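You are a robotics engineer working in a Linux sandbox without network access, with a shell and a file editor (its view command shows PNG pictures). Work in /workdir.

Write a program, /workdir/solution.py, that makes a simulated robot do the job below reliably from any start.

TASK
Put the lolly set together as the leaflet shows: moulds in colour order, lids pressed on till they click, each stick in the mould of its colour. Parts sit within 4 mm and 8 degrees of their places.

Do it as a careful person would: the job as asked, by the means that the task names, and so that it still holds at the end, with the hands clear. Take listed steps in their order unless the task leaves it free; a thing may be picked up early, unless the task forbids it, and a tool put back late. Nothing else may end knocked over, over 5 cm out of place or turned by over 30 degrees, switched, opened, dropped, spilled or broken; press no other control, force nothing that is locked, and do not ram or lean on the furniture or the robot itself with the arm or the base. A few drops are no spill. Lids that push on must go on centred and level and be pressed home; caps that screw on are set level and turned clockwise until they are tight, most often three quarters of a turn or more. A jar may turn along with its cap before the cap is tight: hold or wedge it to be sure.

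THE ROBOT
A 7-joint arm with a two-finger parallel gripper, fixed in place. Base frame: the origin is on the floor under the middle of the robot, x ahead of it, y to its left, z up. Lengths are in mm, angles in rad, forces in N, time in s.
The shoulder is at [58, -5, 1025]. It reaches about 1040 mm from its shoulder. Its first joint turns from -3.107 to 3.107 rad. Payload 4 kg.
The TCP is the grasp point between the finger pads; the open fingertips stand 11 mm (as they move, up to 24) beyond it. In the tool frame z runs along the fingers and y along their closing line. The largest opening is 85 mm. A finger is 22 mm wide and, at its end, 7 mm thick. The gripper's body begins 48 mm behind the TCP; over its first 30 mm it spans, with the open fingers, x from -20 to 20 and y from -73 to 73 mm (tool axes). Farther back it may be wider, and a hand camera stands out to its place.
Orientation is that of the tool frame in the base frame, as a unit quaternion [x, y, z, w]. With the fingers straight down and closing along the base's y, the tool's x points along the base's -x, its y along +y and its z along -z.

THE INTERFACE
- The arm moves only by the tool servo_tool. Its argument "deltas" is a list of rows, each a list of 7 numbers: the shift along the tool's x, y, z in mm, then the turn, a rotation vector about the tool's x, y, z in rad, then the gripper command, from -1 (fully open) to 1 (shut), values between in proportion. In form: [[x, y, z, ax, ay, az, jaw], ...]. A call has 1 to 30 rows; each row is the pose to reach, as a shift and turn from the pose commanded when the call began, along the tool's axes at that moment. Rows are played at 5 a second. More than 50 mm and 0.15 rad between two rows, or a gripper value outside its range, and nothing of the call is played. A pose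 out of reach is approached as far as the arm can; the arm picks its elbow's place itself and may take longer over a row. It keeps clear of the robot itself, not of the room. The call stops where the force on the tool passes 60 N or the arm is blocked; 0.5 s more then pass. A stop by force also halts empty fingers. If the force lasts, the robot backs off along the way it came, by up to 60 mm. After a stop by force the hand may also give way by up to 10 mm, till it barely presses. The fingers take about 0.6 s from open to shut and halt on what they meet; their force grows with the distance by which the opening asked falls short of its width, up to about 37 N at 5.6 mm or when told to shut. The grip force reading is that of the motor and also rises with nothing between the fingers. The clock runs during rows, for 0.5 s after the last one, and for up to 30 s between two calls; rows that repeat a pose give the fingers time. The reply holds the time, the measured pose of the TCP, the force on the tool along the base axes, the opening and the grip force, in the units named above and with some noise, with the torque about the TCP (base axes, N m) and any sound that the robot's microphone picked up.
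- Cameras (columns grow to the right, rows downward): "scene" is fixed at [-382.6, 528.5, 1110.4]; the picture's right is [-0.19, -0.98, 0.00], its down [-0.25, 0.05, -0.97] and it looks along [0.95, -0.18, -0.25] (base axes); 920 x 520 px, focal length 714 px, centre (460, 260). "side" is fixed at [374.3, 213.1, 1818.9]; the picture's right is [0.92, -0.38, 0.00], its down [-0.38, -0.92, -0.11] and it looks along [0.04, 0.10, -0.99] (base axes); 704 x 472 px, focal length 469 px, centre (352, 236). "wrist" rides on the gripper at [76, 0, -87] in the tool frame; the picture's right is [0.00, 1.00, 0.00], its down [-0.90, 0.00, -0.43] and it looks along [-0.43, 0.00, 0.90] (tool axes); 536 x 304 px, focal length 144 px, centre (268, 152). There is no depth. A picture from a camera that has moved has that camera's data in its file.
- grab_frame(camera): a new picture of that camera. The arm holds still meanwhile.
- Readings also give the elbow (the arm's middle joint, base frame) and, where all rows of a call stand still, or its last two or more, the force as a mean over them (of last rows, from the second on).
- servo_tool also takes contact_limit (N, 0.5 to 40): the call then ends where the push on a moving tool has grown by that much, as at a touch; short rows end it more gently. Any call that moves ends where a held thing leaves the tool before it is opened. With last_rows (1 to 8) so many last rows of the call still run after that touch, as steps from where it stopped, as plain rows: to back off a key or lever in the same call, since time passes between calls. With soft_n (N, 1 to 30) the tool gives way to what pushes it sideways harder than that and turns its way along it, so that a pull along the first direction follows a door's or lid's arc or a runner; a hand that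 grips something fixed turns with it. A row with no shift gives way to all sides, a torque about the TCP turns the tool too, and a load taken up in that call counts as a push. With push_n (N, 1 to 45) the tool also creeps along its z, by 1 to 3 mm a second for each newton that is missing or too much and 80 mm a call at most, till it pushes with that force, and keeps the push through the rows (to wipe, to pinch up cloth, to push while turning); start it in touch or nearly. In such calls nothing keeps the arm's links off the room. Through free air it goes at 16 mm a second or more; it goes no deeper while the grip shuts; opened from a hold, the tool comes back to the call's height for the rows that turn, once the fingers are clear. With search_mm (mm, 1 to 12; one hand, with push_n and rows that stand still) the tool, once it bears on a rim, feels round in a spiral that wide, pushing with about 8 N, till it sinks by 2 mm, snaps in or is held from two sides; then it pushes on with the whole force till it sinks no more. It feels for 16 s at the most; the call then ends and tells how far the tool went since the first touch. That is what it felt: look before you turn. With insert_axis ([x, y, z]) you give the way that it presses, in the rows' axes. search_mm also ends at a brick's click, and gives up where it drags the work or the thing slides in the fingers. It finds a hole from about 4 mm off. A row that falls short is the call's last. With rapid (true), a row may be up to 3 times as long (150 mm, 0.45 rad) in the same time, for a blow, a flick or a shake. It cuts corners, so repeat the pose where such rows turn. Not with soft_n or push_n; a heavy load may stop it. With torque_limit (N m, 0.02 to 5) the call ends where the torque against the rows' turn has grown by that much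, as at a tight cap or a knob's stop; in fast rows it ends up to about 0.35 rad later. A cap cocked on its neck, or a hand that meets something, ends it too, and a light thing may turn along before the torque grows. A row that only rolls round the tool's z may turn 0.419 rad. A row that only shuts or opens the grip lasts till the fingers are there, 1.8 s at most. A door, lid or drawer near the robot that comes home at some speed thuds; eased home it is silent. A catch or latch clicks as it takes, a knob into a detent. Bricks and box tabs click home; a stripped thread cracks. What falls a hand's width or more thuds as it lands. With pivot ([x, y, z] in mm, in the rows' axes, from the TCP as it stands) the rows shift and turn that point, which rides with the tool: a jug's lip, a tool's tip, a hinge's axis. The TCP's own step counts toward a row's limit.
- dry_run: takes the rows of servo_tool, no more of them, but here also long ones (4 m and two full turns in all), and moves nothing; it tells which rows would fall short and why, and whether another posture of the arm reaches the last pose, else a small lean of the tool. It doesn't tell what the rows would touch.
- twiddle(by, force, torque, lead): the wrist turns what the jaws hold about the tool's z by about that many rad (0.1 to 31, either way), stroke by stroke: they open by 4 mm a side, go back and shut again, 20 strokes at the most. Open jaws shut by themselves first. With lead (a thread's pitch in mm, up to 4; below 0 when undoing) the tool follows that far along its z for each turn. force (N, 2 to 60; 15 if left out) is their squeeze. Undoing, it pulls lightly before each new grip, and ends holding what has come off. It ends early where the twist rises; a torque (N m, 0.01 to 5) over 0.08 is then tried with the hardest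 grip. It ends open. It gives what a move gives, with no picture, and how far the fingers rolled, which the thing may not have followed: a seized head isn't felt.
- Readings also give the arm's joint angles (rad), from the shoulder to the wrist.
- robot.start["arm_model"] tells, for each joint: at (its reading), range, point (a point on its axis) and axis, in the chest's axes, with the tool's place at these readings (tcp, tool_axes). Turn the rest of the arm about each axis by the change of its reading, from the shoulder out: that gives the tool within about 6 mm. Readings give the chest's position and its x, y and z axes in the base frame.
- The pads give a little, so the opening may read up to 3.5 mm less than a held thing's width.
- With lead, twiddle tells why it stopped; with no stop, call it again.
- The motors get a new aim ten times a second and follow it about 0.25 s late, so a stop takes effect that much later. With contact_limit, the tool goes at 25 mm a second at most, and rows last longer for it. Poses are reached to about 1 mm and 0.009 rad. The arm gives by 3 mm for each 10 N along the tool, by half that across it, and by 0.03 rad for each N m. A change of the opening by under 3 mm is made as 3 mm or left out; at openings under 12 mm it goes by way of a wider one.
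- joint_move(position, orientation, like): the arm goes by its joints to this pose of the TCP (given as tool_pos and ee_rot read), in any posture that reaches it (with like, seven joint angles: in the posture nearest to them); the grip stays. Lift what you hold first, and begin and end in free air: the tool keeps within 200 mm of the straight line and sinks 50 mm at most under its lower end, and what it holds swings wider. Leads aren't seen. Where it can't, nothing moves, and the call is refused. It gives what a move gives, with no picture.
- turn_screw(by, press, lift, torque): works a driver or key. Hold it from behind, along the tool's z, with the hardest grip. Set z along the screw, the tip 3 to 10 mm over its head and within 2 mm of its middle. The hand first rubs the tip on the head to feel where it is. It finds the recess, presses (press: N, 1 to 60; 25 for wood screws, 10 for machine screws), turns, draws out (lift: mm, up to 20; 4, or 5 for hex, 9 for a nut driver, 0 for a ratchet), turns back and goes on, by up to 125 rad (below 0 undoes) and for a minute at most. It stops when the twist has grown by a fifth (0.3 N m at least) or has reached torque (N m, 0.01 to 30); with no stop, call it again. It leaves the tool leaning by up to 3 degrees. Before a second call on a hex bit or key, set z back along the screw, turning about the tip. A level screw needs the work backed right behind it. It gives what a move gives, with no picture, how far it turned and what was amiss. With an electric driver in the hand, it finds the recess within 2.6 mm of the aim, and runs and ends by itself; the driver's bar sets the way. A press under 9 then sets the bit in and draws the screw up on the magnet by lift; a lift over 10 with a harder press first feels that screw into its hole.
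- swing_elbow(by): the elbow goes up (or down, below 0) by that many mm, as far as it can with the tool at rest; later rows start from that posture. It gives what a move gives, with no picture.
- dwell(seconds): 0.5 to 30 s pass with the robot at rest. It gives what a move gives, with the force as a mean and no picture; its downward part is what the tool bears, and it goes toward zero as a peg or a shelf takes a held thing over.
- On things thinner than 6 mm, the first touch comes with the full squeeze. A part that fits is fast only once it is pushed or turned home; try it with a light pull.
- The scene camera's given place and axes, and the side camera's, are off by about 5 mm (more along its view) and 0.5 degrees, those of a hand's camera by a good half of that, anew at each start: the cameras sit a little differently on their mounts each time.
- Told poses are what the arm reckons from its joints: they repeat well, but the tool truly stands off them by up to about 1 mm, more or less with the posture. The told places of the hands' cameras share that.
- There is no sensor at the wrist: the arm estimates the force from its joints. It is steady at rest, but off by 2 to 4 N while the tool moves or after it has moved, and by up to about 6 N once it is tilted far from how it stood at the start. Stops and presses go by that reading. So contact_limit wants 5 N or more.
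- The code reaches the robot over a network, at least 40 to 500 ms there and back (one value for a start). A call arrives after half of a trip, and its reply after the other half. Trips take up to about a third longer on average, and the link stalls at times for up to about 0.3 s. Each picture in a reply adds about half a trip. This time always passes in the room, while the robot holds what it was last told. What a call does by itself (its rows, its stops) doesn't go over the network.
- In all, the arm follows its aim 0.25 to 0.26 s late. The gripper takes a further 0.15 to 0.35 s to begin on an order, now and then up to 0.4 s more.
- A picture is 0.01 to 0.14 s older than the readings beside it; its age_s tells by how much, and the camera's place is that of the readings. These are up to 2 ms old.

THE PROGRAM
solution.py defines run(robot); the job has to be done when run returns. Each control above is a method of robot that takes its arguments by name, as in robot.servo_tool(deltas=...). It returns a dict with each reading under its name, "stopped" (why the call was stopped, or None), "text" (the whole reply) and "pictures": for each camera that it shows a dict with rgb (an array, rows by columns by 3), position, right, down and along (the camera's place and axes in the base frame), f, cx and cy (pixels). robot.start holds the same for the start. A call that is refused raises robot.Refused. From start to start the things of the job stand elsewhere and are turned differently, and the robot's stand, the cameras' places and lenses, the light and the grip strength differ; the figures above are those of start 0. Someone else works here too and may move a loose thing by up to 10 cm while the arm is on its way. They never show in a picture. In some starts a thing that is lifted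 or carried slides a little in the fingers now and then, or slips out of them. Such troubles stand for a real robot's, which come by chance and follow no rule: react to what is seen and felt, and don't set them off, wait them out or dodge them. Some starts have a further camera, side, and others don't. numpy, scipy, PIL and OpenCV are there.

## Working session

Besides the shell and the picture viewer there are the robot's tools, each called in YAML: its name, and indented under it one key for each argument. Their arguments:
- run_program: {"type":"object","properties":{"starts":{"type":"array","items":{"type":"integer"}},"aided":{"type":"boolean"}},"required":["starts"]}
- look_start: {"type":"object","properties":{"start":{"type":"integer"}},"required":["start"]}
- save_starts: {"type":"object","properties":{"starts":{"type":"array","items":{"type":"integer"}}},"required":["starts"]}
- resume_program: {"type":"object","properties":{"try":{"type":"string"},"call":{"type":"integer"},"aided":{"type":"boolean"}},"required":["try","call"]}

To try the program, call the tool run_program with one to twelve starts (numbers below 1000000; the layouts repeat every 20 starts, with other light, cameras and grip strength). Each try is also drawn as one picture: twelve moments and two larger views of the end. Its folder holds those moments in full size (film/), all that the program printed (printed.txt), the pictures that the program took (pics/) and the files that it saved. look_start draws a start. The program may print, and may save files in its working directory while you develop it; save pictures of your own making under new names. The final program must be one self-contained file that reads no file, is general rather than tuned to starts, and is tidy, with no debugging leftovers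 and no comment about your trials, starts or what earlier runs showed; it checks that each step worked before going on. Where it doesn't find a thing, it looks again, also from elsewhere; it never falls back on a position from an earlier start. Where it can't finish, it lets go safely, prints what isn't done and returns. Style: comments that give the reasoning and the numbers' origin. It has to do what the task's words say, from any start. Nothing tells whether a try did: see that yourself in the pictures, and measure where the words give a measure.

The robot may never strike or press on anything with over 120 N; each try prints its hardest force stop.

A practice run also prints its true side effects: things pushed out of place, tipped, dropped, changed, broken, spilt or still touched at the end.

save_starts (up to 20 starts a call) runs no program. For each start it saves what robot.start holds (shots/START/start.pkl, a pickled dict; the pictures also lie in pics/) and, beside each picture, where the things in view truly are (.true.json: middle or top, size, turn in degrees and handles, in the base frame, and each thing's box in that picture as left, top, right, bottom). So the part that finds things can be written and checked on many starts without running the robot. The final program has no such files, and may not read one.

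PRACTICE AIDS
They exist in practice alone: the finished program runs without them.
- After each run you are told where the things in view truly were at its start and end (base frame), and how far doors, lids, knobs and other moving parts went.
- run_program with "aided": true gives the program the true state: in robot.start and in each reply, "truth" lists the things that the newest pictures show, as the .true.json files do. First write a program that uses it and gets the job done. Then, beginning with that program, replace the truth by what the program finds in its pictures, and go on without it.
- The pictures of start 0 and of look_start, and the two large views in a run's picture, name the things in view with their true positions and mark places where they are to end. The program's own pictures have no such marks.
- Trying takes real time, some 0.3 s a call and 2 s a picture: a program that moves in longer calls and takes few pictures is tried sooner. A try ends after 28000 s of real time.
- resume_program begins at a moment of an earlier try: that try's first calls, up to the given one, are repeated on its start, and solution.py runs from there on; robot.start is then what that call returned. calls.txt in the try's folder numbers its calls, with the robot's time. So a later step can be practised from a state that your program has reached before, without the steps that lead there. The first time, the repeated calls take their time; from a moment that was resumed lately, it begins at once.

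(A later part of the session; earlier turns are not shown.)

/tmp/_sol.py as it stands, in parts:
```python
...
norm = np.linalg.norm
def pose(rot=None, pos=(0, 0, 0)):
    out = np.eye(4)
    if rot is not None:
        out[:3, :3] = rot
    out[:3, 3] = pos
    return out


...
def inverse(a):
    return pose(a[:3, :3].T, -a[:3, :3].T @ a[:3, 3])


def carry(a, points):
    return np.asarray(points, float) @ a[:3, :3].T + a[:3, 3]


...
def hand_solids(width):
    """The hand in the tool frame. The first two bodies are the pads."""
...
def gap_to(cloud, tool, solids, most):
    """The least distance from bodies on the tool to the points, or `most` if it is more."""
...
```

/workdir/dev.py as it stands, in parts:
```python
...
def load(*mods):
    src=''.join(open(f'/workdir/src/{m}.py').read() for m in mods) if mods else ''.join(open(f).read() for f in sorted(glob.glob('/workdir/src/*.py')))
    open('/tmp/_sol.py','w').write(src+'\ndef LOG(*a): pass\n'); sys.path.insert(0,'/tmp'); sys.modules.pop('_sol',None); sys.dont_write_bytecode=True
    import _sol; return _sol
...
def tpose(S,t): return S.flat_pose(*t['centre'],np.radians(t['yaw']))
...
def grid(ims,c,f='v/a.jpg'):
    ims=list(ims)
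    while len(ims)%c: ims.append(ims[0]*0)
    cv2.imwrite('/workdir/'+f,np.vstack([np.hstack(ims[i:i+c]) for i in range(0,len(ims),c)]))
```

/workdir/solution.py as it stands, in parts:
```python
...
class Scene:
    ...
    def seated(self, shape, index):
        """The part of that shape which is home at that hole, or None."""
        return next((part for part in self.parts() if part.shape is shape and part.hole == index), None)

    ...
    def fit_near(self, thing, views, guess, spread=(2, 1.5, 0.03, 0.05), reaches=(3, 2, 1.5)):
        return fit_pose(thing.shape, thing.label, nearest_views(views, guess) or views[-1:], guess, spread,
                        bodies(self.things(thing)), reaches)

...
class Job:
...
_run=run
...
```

View /workdir/v/a.jpg

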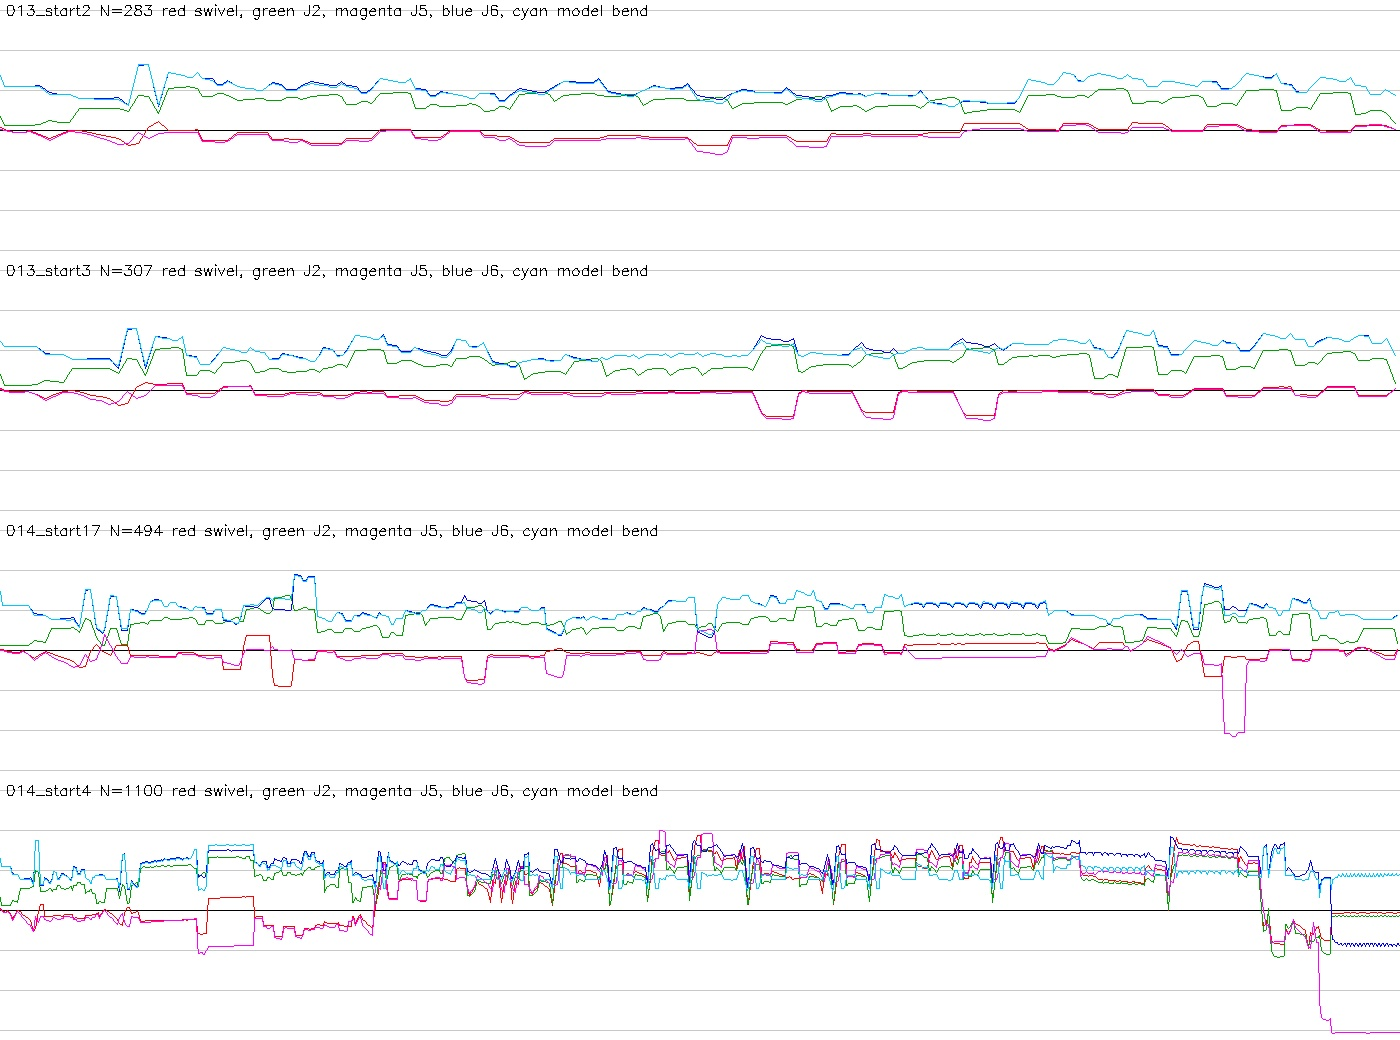

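```bash
cd /workdir && python cl.py 014_start17 316 332 green | grep -v -E 'grab_ +$' | cut -c1-130; grep -E '^(32[0-9]|33[0-4]) (steady|slid)' runs/014_start17/log.txt; python cl.py 014_start4 70 75 yellow | cut -c1-130;python cl.py 014_start10 77 82 yellow | cut -c1-130; python cl.py 014_start4 104 119 yellow | grep -v -E 'grab_ +$'| cut -c1-130;  grep -E '^(10[0-9]|11[0-9]) (steady|slid|conf)' runs/014_start4/log.txt; python cl.py 014_start4 160 168 yellow | grep -v -E 'grab_ +$'| cut -c1-130; grep -E '^(16[0-9]) (steady|slid|conf)' runs/014_start4/log.txt
```

```text
316 servo 4 7 [708.7  58.  855.6] z[-0.0, -0.0, -1.0] w29 F[ 1. -1. -0.]  
317 servo 1  [708.7  58.  855.8] z[-0.0, -0.0, -1.0] w12 F[ 1. -1.  0.]  
318 servo 5  [708.9  58.  900.6] z[-0.0, -0.0, -1.0] w12 F[ 2.  0. -1.]  
      ('green lolly stick', (709, 59, 845), -46, 0)
319 servo 17  [402.9 245.8 967. ] z[0.0, 0.0, -1.0] w12 F[-0.  0. -0.]  
      ('green lolly stick', (403, 246, 912), 32, 0)
321 servo 5  [403.3 244.4 982. ] z[-0.07, 0.12, -0.99] w12 F[ 1. -0. -0.]  
      ('green lolly stick', (399, 252, 927), 32, 8)
323 servo 5  [407.3 238.6 987.7] z[-0.16, 0.24, -0.96] w12 F[ 3. -0. -1.]  
      ('green lolly stick', (398, 252, 935), 32, 17)
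325 servo 3  [407.9 236.8 979.8] z[-0.16, 0.25, -0.96] w12 F[1. 0. 0.]  
      ('green lolly stick', (399, 251, 927), 32, 17)
326 servo 14 6 [408.1 237.4 949.7] z[-0.16, 0.25, -0.96] w12 F[ 4. -1.  2.] stopped in row 9: the force on the tool chang 
      ('green lolly stick', (399, 252, 897), 32, 17)
327 servo 4  [407.7 236.8 987.8] z[-0.16, 0.25, -0.96] w12 F[ 2. -1.  0.]  
328 servo 4  [408.  238.3 987.4] z[-0.16, 0.25, -0.96] w12 F[ 0. -0. -1.]  
330 servo 2  [407.2 237.7 980. ] z[-0.15, 0.24, -0.96] w12 F[ 2. -1.  2.]  
331 servo 14 6 [407.6 237.6 949.7] z[-0.15, 0.24, -0.96] w12 F[ 1. -1.  1.] stopped in row 9: the force on the tool chang 
332 servo 4  [408.2 237.5 988. ] z[-0.15, 0.24, -0.96] w12 F[ 0. -0. -3.]  
      ('green lolly stick', (400, 252, 935), 32, 17)
320 steady green stick 1 sup 0.37 seen 54 x [ 0.12 -0.06  0.11  0.    0.    0.  ]
320 slid green stick 1 sup 0.45 seen 39 x [ 2.82  0.08 -0.55 -0.    0.11 -0.  ]
322 steady green stick 1 sup 0.44 seen 41 x [-0.01  0.02 -0.01  0.   -0.    0.  ]
322 slid green stick 1 sup 0.52 seen 33 x [-0.97  0.06 -0.4  -0.   -0.15 -0.  ]
324 steady green stick 1 sup 0.48 seen 30 x [-0.   -0.01 -0.    0.    0.   -0.  ]
324 slid green stick 1 sup 0.42 seen 36 x [ 0.68  0.06 -0.68 -0.    0.1  -0.  ]
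329 steady green stick 1 sup 0.50 seen 30 x [ 0.02 -0.01  0.01  0.    0.   -0.  ]
329 slid green stick 1 sup 0.50 seen 30 x [ 0.31 -0.01 -0.03  0.   -0.   -0.  ]
334 steady green stick 1 sup 0.50 seen 30 x [ 0.    0.01 -0.01  0.    0.   -0.  ]
334 slid green stick 1 sup 0.52 seen 30 x [ 0.46 -0.   -0.34  0.   -0.01 -0.  ]
70 servo 2 7 [335.3 286.2 857. ] z[-0.0, 0.0, -1.0] w66 F[-1.  1.  2.]  
71 servo 4 7 [334.7 286.9 837.3] z[-0.0, 0.0, -1.0] w66 F[-0. -1.  2.]  
72 servo 1  [334.7 286.8 837.6] z[-0.0, 0.0, -1.0] w48 F[-0. -1.  2.]  
73 servo 5  [334.5 286.9 882.2] z[-0.0, 0.0, -1.0] w39 F[-1.  2.  2.] stopped in row 5: the held thing left the too 
      ('yellow lolly mould', (406, 224, 751), -81, 88)
74 dwell   [334.5 286.9 882.2] z[-0.0, 0.0, -1.0] w39 F[-1.  2.  2.]  
      ('yellow lolly mould', (405, 224, 751), -76, 88)
75 servo 2  [334.  286.7 902.4] z[0.0, 0.0, -1.0] w39 F[-1.  0.  1.]  
77 servo 4 7 [439.1 435.9 772.3] z[-0.44, 0.29, -0.85] w66 F[ 0. -2.  0.]  
78 servo 1  [439.1 435.9 772.6] z[-0.44, 0.29, -0.85] w50 F[ 0. -2.  1.]  
79 servo 5  [442.6 438.5 817.2] z[-0.44, 0.29, -0.85] w50 F[ 1.  0. -3.]  
      ('yellow lolly mould', (417, 464, 795), 129, 88)
80 servo 26  [442.1 441.5 860.5] z[-0.38, 0.33, -0.86] w39 F[ 0. -1.  0.] stopped in row 5: the held thing left the too 
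      ('yellow lolly mould', (409, 461, 751), 116, 88)
81 dwell   [442.1 441.5 860.5] z[-0.39, 0.33, -0.86] w38 F[ 0. -2.  0.]  
82 servo 2  [446.4 443.2 880. ] z[-0.38, 0.33, -0.86] w38 F[-1. -1. -1.]  
105 servo 3  [400.6 248.7 797.8] z[-0.05, 0.02, -1.0] w60 F[-2. -0.  2.]  
106 servo 2 7 [400.5 248.6 789.7] z[-0.04, 0.01, -1.0] w60 F[-1.  0.  3.]  
107 servo 4 7 [399.3 248.6 769. ] z[-0.05, 0.01, -1.0] w60 F[-0.  0.  2.]  
108 servo 1  [399.4 248.7 769.4] z[-0.05, 0.02, -1.0] w44 F[-0.  0.  2.]  
109 servo 5  [400.3 248.6 814.5] z[-0.05, 0.02, -1.0] w44 F[-2.  1. -1.]  
      ('yellow lolly mould', (406, 223, 795), -75, 88)
110 servo 13  [537.3 408.6 786.7] z[-0.02, -0.03, -1.0] w44 F[-1.  1.  3.]  
      ('yellow lolly mould', (525, 385, 769), -97, 84)
112 servo 2  [536.7 408.1 778.8] z[-0.03, -0.06, -1.0] w44 F[-1.  1.  1.]  
      ('yellow lolly mould', (524, 384, 762), -102, 83)
113 servo 4 6 [536.8 408.5 771.4] z[-0.03, -0.06, -1.0] w44 F[-2. -0.  0.] stopped in row 4: the force on the tool chang 
      ('yellow lolly mould', (524, 385, 755), -99, 84)
114 servo 3  [537.  408.5 787.1] z[-0.03, -0.06, -1.0] w44 F[-1.  1. -0.]  
      ('yellow lolly mould', (524, 385, 771), -99, 84)
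115 servo 4  [536.9 408.5 786.9] z[-0.03, -0.06, -1.0] w44 F[-1.  1. -0.]  
117 servo 3  [537.2 409.7 779.1] z[-0.03, -0.06, -1.0] w44 F[-1.  0.  2.]  
      ('yellow lolly mould', (524, 386, 762), -99, 84)
118 servo 4 6 [537.6 409.1 770.5] z[-0.03, -0.06, -1.0] w44 F[0. 2. 1.] stopped in row 4: the force on the tool chang 
      ('yellow lolly mould', (524, 385, 754), -97, 85)
119 servo 3  [536.8 408.7 786.9] z[-0.03, -0.06, -1.0] w44 F[-1. -0.  0.]  
101 confirm green mould 12 sup 0.67 seen 210 x [-0.29  0.39 -0.04 -0.   -0.   -0.01]
101 confirm blue mould 12 sup 0.70 seen 278 x [-0.16  0.13  0.63 -0.    0.01 -0.01]
101 confirm red stick 12 sup 0.64 seen 105 x [-0.47  0.17 -0.07 -0.03 -0.01  0.01]
101 confirm red stick 12 sup 0.65 seen 105 x [ 0.02 -0.54  0.06 -0.02 -0.01  0.01]
101 confirm orange stick 12 sup 0.78 seen 75 x [-0.6   0.76  0.08 -0.02 -0.01 -0.  ]
101 confirm orange stick 12 sup 0.77 seen 75 x [-0.01  0.02 -0.04 -0.02 -0.01 -0.  ]
101 confirm yellow stick 12 sup 0.68 seen 129 x [-0.44  0.23 -0.37 -0.01 -0.01 -0.01]
101 confirm yellow stick 12 sup 0.68 seen 129 x [-0.07 -0.06 -0.36 -0.01 -0.01 -0.01]
101 confirm green stick 12 sup 0.77 seen 99 x [ 0.81 -0.6  -0.06  0.    0.01 -0.  ]
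101 confirm green stick 12 sup 0.77 seen 99 x [ 0.09 -0.12 -0.01 -0.    0.01 -0.  ]
101 confirm blue stick 12 sup 0.63 seen 108 x [-0.68  0.59 -0.26 -0.01 -0.    0.  ]
101 confirm blue stick 12 sup 0.64 seen 108 x [-0.1   0.12 -0.04 -0.01  0.   -0.  ]
101 confirm lid 12 sup 0.85 seen 220 x [-0.07  0.08 -0.44 -0.01  0.01 -0.  ]
101 confirm lid 12 sup 0.85 seen 223 x [ 0.   -0.02 -0.01  0.    0.   -0.  ]
101 confirm lid 12 sup 0.89 seen 165 x [ 0.29 -0.11 -0.79 -0.02 -0.01 -0.  ]
101 confirm lid 12 sup 0.73 seen 182 x [ 0.05 -0.03 -0.06 -0.   -0.    0.  ]
101 confirm lid 12 sup 0.82 seen 198 x [ 0.    0.    0.01  0.01 -0.01  0.  ]
104 confirm yellow mould 1 sup 0.78 seen 70 x [-0.27  0.26  0.45  0.04 -0.    0.  ]
111 steady yellow mould 1 sup 0.53 seen 70 x [ 0.32 -0.14  0.53  0.    0.02  0.  ]
111 slid yellow mould 1 sup 0.55 seen 69 x [-0.49 -0.15  2.21  0.    0.01  0.  ]
116 steady yellow mould 1 sup 0.56 seen 70 x [ 0.14 -0.13  0.43  0.    0.03  0.01]
116 slid yellow mould 1 sup 0.60 seen 70 x [-1.12 -0.06  2.22 -0.   -0.03  0.  ]
160 servo 4 7 [505.9 353.6 769.6] z[0.11, 0.2, -0.97] w66 F[-0.  1.  3.]  
161 servo 1  [506.1 353.2 770. ] z[0.11, 0.2, -0.97] w48 F[-0.  0.  2.]  
162 servo 5  [506.1 353.3 815.5] z[0.12, 0.2, -0.97] w48 F[ 0. -0. -1.]  
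      ('yellow lolly mould', (524, 385, 796), -119, 88)
163 servo 26  [524.3 365.4 874.6] z[-0.35, 0.71, -0.61] w48 F[-3.  1.  2.]  
      ('yellow lolly mould', (490, 367, 850), 99, 68)
164 servo 14  [533.3 370.1 844.7] z[-0.48, 0.83, -0.28] w48 F[-2.  0.  2.]  
      ('yellow lolly mould', (524, 386, 807), 120, 1)
166 servo 3  [533.3 370.2 836.3] z[-0.48, 0.83, -0.28] w48 F[-3. -0.  0.]  
      ('yellow lolly mould', (524, 386, 798), 120, 1)
167 servo 4 6 [533.6 369.8 834. ] z[-0.48, 0.83, -0.27] w48 F[-2.  1.  1.] stopped in row 3: the force on the tool chang 
      ('yellow lolly mould', (525, 386, 796), 120, 1)
168 servo 2  [533.  370.3 844.1] z[-0.48, 0.83, -0.27] w48 F[-3.  0.  1.]  
165 steady yellow mould 1 sup 0.60 seen 105 x [ 0.43  0.03  0.18 -0.   -0.01 -0.01]
165 slid yellow mould 1 sup 0.60 seen 105 x [ 0.61  0.03 -0.02 -0.   -0.01 -0.01]
```

```bash
cd /workdir && cat > t_d.py <<'E'
import dev,pickle,numpy as np,cv2
from scipy.spatial.transform import Rotation as R
S=dev.load()
L=pickle.load(open('runs/014_start4/log.pkl','rb'))
T=lambda r:S.pose(R.from_quat(r['ee_rot']).as_matrix(),r['tool_pos'])
sh={'rack':S.RACK,'mould':S.MOULD,'stick':S.STICK,'lid':S.LID}
th={}
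for n,k,r in L[:168]:
    for t in r.get('truth') or []: th[t['name']+(str(round(t['centre'][0]/20)) if 'lid' in t['name'] else '')]=t
for i in (167,187,194):
  a=T(L[i][2]); print(i,a.round(2)[:3].tolist(),L[i][2]['joint angles'],L[i][2]['elbow'],L[i][2]['force'],L[i][2]['torque'])
  for n,t in th.items():
    if 'yellow lolly m' in n: continue
    s=[v for k,v in sh.items() if k in n][0]; c=S.carry(dev.tpose(S,t),s.skin)
    g=[S.gap_to(c,a,[q],50) for q in S.hand_solids(48)]
    if min(g)<50: print('  ',n,np.argmin(g),round(min(g),1))
  print('  floor',[round(S.carry(a,q.corners)[:,2].min()-740) for q in S.hand_solids(48)])
L2=pickle.load(open('runs/014_start17/log.pkl','rb'))
ims=[cv2.resize(LL[i][2]['pictures']['wrist']['rgb'][90:250,188:348,::-1],None,fx=3,fy=3,interpolation=cv2.INTER_CUBIC) for LL,i in ((L2,273),(L2,289),(L2,304),(L2,320),(L2,324),(L,848))]
dev.grid(ims,3)
E
python t_d.py; grep -E 'steady.*stick' runs/014_start4/log.txt | head -3
```

```text
167 [[-0.14, 0.87, -0.48, 533.6], [0.24, 0.5, 0.83, 369.8], [0.96, 0.0, -0.27, 834.0]] [0.066, 1.325, -0.264, 1.028, -0.918, 1.492, 2.321] [467.0, 21.1, 1129.1] [-1.7, 0.6, 0.6] [-0.08, -0.18, -0.36]
   lolly rack 7 17.8
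   red lolly stick 7 39.4
   orange lolly mould 5 13.9
   yellow lolly stick 7 22.9
  floor [79, 79, 82, 82, 84, 84, 89, 82, 135, 155]
187 [[-0.13, 0.87, -0.48, 532.2], [0.23, 0.5, 0.83, 368.9], [0.96, 0.0, -0.26, 836.4]] [0.052, 1.326, -0.293, 1.031, -0.895, 1.485, 2.314] [468.0, 16.0, 1128.1] [-3.8, 0.1, 1.9] [-0.02, -0.29, -0.56]
   lolly rack 7 19.3
   red lolly stick 7 39.5
   orange lolly mould 5 12.8
   yellow lolly stick 7 23.3
  floor [81, 81, 85, 85, 86, 86, 91, 83, 137, 157]
194 [[-0.14, 0.87, -0.48, 535.8], [0.23, 0.5, 0.83, 369.7], [0.96, 0.0, -0.27, 836.4]] [0.051, 1.332, -0.3, 1.016, -0.888, 1.485, 2.302] [468.0, 15.0, 1125.8] [-3.4, -0.1, 4.8] [-0.18, -0.21, -0.49]
   lolly rack 7 19.6
   red lolly stick 7 39.9
   orange lolly mould 5 14.7
   yellow lolly stick 7 23.5
  floor [81, 81, 85, 85, 86, 86, 91, 84, 137, 157]
850 steady red stick 1 sup 0.42 seen 60 x [ 0.06 -0.09  0.15 -0.    0.   -0.  ]
852 steady red stick 1 sup 0.60 seen 42 x [-0.01 -0.03 -0.06 -0.   -0.   -0.  ]
857 steady red stick 1 sup 0.59 seen 42 x [-0.03 -0.04 -0.05  0.   -0.01 -0.  ]Traceback (most recent call last):
  File "/workdir/t_d.py", line 19, in <module>
    ims=[cv2.resize(LL[i][2]['pictures']['wrist']['rgb'][90:250,188:348,::-1],None,fx=3,fy=3,interpolation=cv2.INTER_CUBIC) for LL,i in ((L2,273),(L2,289),(L2,304),(L2,320),(L2,324),(L,848))]
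                    ~~~~~~~~~~~~~~~~~~~~^^^^^^^^^
KeyError: 'wrist'
```

View /workdir/v/a.jpg

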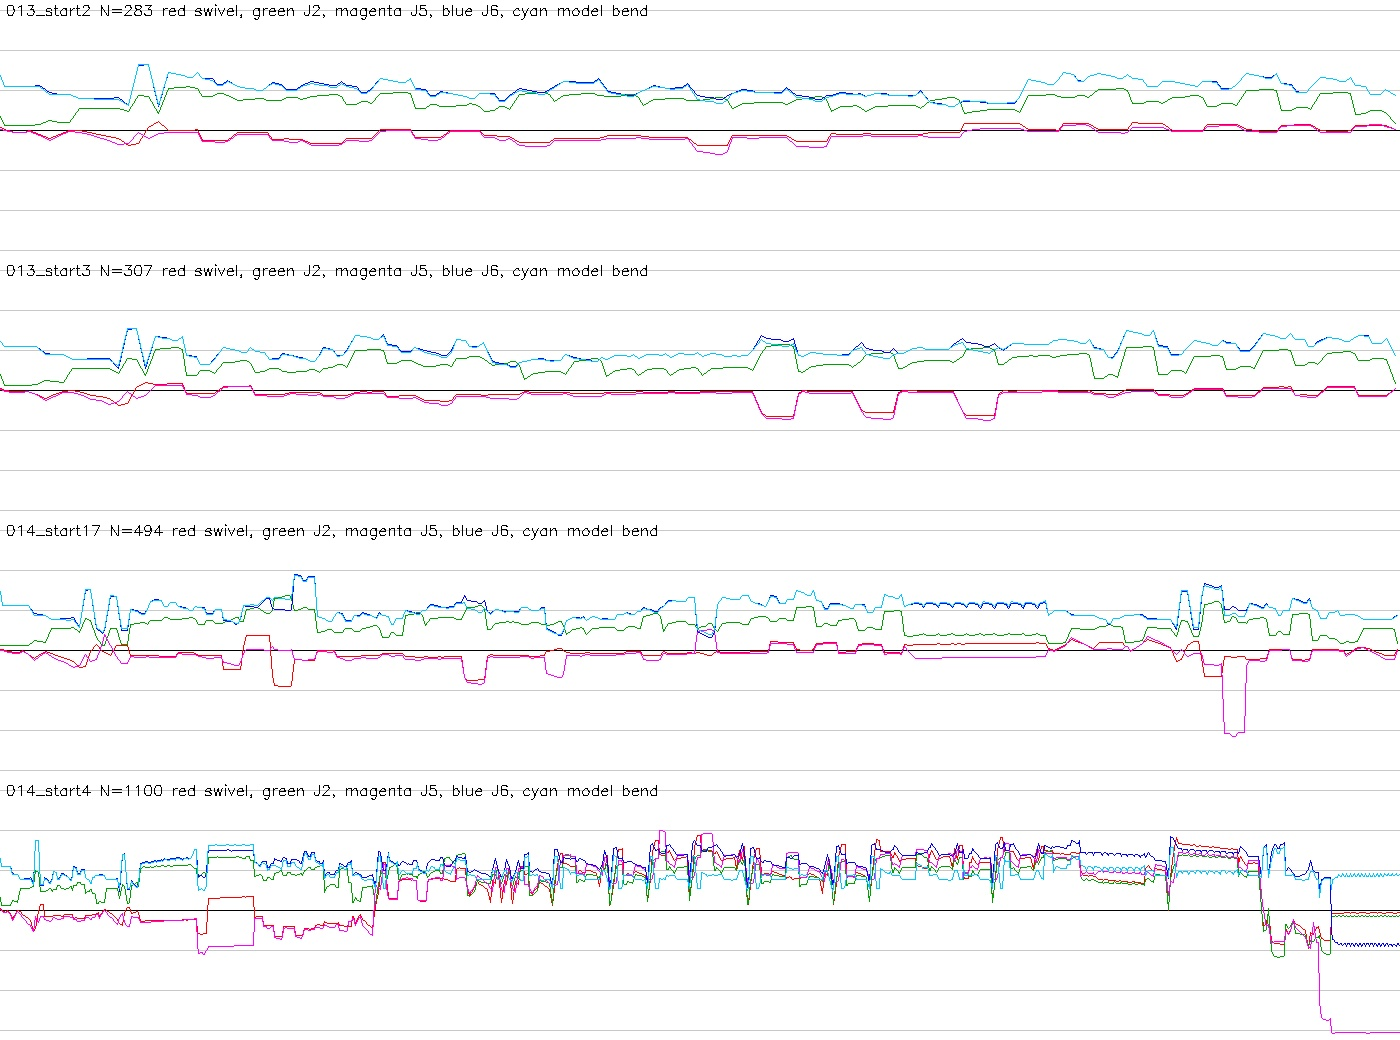

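```bash
cd /workdir && cat > t_d.py <<'E'
import dev,pickle,numpy as np,cv2,re
ims=[]
for run,cnt in (('014_start17',5),('014_start4',1),('013_start2',2),('014_start19',4)):
    L=pickle.load(open(f'runs/{run}/log.pkl','rb'))
    rows=[l.split() for l in open(f'runs/{run}/log.txt') if re.match(r'\d+ steady \w+ stick',l)][:cnt]
    for r in rows:
        i=int(r[0]); im=cv2.resize(L[i][2]['pictures']['wrist']['rgb'][90:220,218:318,::-1],None,fx=3,fy=3,interpolation=cv2.INTER_CUBIC)
        cv2.putText(im,f'{run[4:]} {i} {r[2]} {r[6]}',(3,14),0,.5,(0,0,0)); ims.append(im)
dev.grid(ims,4)
E
python t_d.py
```

```text
(no output)
```

View /workdir/v/a.jpg

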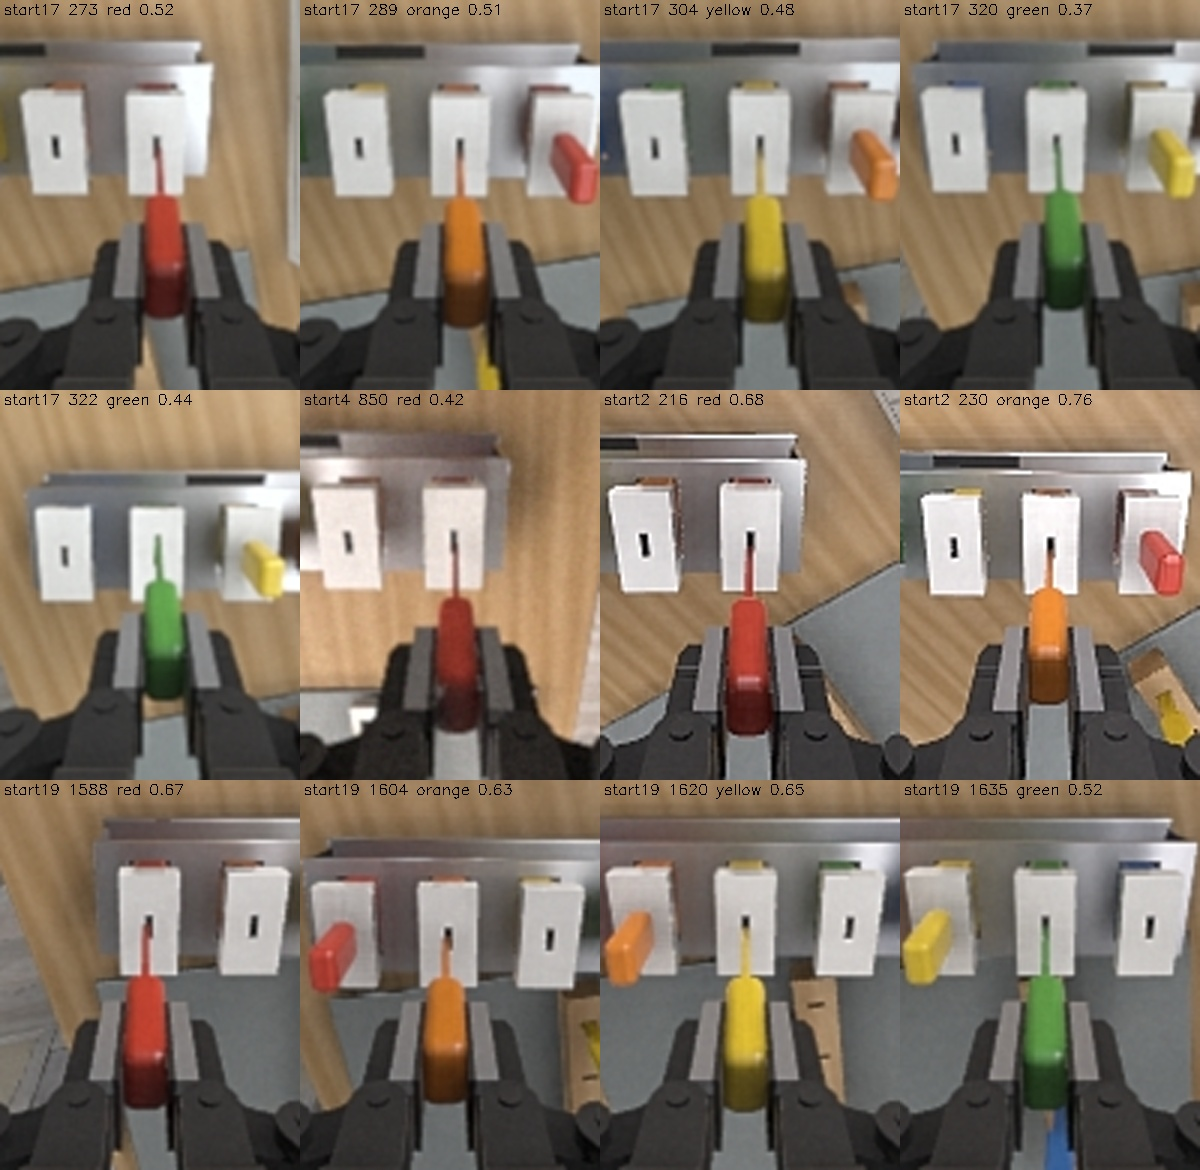

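```bash
cd /workdir && cat > t_sl.py <<'E'
"""in-hand pose from truth during each hold"""
import dev,pickle,sys,numpy as np
from scipy.spatial.transform import Rotation as R
S=dev.load()
T=lambda r:S.pose(R.from_quat(r['ee_rot']).as_matrix(),r['tool_pos'])
for run in sys.argv[1:]:
    L=pickle.load(open(f'runs/{run}/log.pkl','rb')); hold=None; n_h=0
    for i,(n,k,r) in enumerate(L):
        if n!='servo_tool': continue
        w=r['gripper_width']; cmd=np.interp(-k['deltas'][-1][6],[-1,-.8,-.6,-.3,0,.5,1],[0,8.3,17.3,30.1,41.9,64,85.1])
        holding=w-cmd>4 and not k.get('contact_limit')
        if w-cmd<4:
            if hold and len(hold)>1:
                n_h+=1; p=np.array([h[2] for h in hold]); d=abs(p-p[0]).max()
                if d>2.2: print(run,hold[0][1],' '.join(f'{h[0]}:{h[2].round().astype(int).tolist()}t{h[3]:.0f}' for h in hold[:5]).replace(', ',','))
            hold=None
        if not holding: continue
        a=T(r); near=[t for t in r.get('truth') or [] if 'rack' not in t['name'] and S.norm(np.array(t['centre'])-a[:3,3])<66]
        if hold: near=[t for t in near if t['name']==hold[0][1]]
        if not near: continue
        t=min(near,key=lambda t:S.norm(S.carry(S.inverse(a),t['centre'])*[1,3,.3]))
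        hold=(hold or [])+[(i,t['name'],S.carry(S.inverse(a),t['centre']),t['tilt'])]
    print(run,n_h,'holds')
E
python t_sl.py 013_start2 013_start3 014_start4 014_start10 014_start17 014_start19
```

```text
013_start2 15 holds
013_start3 15 holds
014_start4 yellow lolly mould 108:[-26,0,18]t88 109:[-27,0,19]t88 110:[-26,1,19]t84 112:[-26,1,19]t83 114:[-26,0,18]t84
014_start4 yellow lolly mould 161:[-32,-1,27]t88 162:[-31,0,27]t88 163:[-32,1,28]t68 164:[-31,0,28]t1 166:[-32,0,28]t1
014_start4 red lolly stick 847:[0,0,49]t1 848:[1,0,50]t1 849:[1,0,50]t1 851:[1,1,49]t11 853:[1,0,50]t11
014_start4 13 holds
014_start10 5 holds
014_start17 red lolly mould 51:[1,0,52]t0 52:[0,-1,58]t0 53:[0,-1,59]t0 55:[0,0,59]t0 57:[1,0,59]t1
014_start17 green lolly stick 317:[1,0,55]t0 318:[1,-1,56]t0 319:[0,0,55]t0 321:[1,0,56]t8 323:[1,-1,55]t17
014_start17 18 holds
014_start19 red lolly mould 50:[2,-1,36]t0 51:[2,0,37]t0 52:[2,1,36]t1 54:[2,1,36]t1 56:[2,1,36]t0
014_start19 drip lid 146:[0,2,15]t0 147:[0,1,15]t0 148:[2,1,17]t0 150:[2,0,17]t0 152:[2,1,17]t1
014_start19 drip lid 171:[2,-2,14]t17 172:[2,-1,14]t17 173:[3,1,14]t0 175:[2,1,14]t0 177:[2,1,14]t0
014_start19 drip lid 210:[0,-1,15]t0 211:[0,-1,15]t0 212:[2,1,16]t0 213:[2,1,16]t1 215:[3,1,15]t1
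014_start19 drip lid 1562:[0,1,24]t0 1563:[1,1,23]t1 1564:[-1,1,27]t2 1566:[0,1,27]t2 1568:[0,1,27]t1
014_start19 16 holds
```

```bash
cd /workdir && cat replay.py; cat > t_ab.py <<'E'
import sys,pickle,types,numpy as np
np.set_printoptions(precision=2,suppress=True,linewidth=200)
class Done(BaseException): pass
class Rep:
    class Refused(Exception): pass
    def __init__(s,L,stop=1e9): s.L=L; s.i=0; s.start=L[0][2]; s.stop=stop
    def __getattr__(s,n):
        def g(**k):
            s.i+=1
            if s.i>=len(s.L) or s.i>s.stop: raise Done
            if s.L[s.i][0]!=n: print('diverged',s.i); raise Done
            return s.L[s.i][2]
        return g
def load(run):
    S=types.ModuleType('s'); exec(open(f'runs/{run}/solution.py').read(),S.__dict__); return S,pickle.load(open(f'runs/{run}/log.pkl','rb'))
def one(a):
    run,stop=a; S,L=load(run); R=Rep(L,stop); old=S.Job.locate; out=[]
    def locate(self,target,views):
        sc=self.scene
        if sc.held.shape is S.LID and len(views)==2:
            base=sc.seated(S.MOULD,target.index); ps=[]
            for vs in (views,views[:1],views[1:]):
                f=sc.fit_near(base,vs,base.pose,(1.5,.4,.015,.03),(3,2,1.5,1.2)); ps.append(S.carry(f.pose,[0,0,45]))
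            Rm=views[1].tool[:3,:3]; d=(S.inverse(sc.as_taken)@sc.in_hand) if hasattr(sc,'as_taken') else np.eye(4)
            out.append(f'{run} {R.i} above {(ps[1]-ps[0])@Rm} hover {(ps[2]-ps[0])@Rm} inhand {(sc.in_hand-getattr(sc,"as_taken",sc.in_hand))[:3,3]}')
        return old(self,target,views)
    S.Job.locate=locate
    try: S._run(R)
    except Done: pass
    return '\n'.join(out)
if __name__=='__main__':
    from multiprocessing import Pool
    for o in Pool(2).imap(one,[('013_start2',210),('013_start3',230),('014_start17',260),('014_start19',220),('014_start4',345)]): print(o,flush=True)
E
timeout 570 python t_ab.py | grep -v Looking; grep -E 'insert (lid|.*stick)' runs/014_start19/log.txt runs/013*/log.txt -h | cut -c1-50 | column -c 200
```

```text
import pickle,numpy as np
class Replay:
    """Plays back a log: frames are handed out in order, whatever moves are asked."""
    class Refused(Exception): pass
    def __init__(s,f):
        s.log=pickle.load(open(f,'rb')); s.start=s.log[0][2]; s.i=1
    def _next(s,n):
        while s.log[s.i][0]!=n:
            if n=='servo_tool' and s.log[s.i][0]=='grab_frame':   # no more moves before the next frame: repeat the last
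                j=s.i-1
                while 'tool_pos' not in s.log[j][2]: j-=1
                return s.log[j][2]
            s.i+=1
        s.i+=1; return s.log[s.i-1][2]
    def __getattr__(s,n): return lambda **k: s._next(n)
    def truth(s):
        th={}
        for n,k,r in s.log:
            for t in r.get('truth') or []: th[(t['name'],tuple(np.round(t['centre'],0)))]=t
        return list(th.values())
013_start2 115 above [-0.04 -0.01 -0.1 ] hover [0.14 0.   0.02] inhand [0. 0. 0.]
013_start2 133 above [0.02 0.03 0.02] hover [-0.13 -0.28  0.17] inhand [0. 0. 0.]
013_start2 151 above [-0.05  0.02 -0.07] hover [ 0.41 -0.18  0.13] inhand [0. 0. 0.]
013_start2 171 above [-0.01 -0.09 -0.09] hover [-0.12  0.41  0.21] inhand [0. 0. 0.]
013_start2 178 above [-0.    0.05 -0.  ] hover [-0.51  0.28  0.16] inhand [0. 0. 0.]
013_start2 198 above [0. 0. 0.] hover [-0.32  0.01  0.22] inhand [0. 0. 0.]
013_start3 118 above [-0.09 -0.04 -0.19] hover [0.12 0.07 0.2 ] inhand [0. 0. 0.]
013_start3 136 above [-0.02  0.12 -0.09] hover [ 0.01 -0.24  0.12] inhand [0. 0. 0.]
013_start3 143 above [0.   0.05 0.03] hover [-0.19 -0.28  0.21] inhand [0. 0. 0.]
013_start3 150 above [-0.02 -0.05 -0.1 ] hover [0.16 0.12 0.06] inhand [0. 0. 0.]
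013_start3 157 above [-0.11  0.01 -0.17] hover [ 0.53 -0.16  0.03] inhand [0. 0. 0.]
013_start3 179 above [-0.04  0.02 -0.06] hover [1.04 0.31 0.25] inhand [0. 0. 0.]
013_start3 201 above [-0.01  0.04 -0.02] hover [ 0.8  -0.2   0.09] inhand [0. 0. 0.]
013_start3 223 above [-0.02  0.02 -0.07] hover [0.73 0.18 0.11] inhand [0. 0. 0.]
014_start17 153 above [-0.02  0.01 -0.03] hover [ 1.26 -0.34  0.03] inhand [ 0.46 -0.23  0.34]
014_start17 176 above [-0.01  0.01 -0.  ] hover [ 0.95 -1.09  0.03] inhand [ 0.08 -0.24 -0.09]
014_start17 203 above [-0.11  0.07 -0.09] hover [0.85 0.18 0.15] inhand [-0.01 -0.24  0.1 ]
014_start17 210 above [-0.02  0.02 -0.06] hover [ 1.   -0.25  0.12] inhand [-0.02 -0.25  0.12]
014_start17 237 above [-0.07 -0.05 -0.25] hover [ 0.34  0.03 -0.22] inhand [-0.09 -0.26 -0.01]
014_start17 256 above [ 0.05  0.01 -0.2 ] hover [0. 0. 0.] inhand [-0.18 -0.27 -0.29]
014_start19 155 above [-0.05  0.02 -0.06] hover [0.89 0.03 0.16] inhand [ 0.17 -0.16 -0.13]
014_start19 176 above [-0.05 -0.02 -0.07] hover [ 1.24 -0.04  0.17] inhand [-0.19 -0.54 -0.19]
014_start19 195 above [-0.03  0.02 -0.07] hover [1.   0.53 0.2 ] inhand [-0.4  -0.54  0.2 ]
014_start19 216 above [ 0.01 -0.07  0.  ] hover [ 1.29 -0.31  0.1 ] inhand [ 0.21 -0.52  0.56]
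The yellow mould has slipped out of the fingers.
The lid has slipped out of the fingers.
014_start4 258 above [-0.07  0.04 -0.27] hover [ 0.27 -0.26 -0.04] inhand [ 0.03 -0.2   0.18]
014_start4 317 above [-0.01  0.12 -0.03] hover [ 0.4  -0.54  0.15] inhand [ 0.02 -0.18  0.34]
014_start4 340 above [-0.04 -0.01 -0.2 ] hover [ 0.26 -0.12  0.08] inhand [-0.23 -0.22  0.06]bash: column: command not found
```

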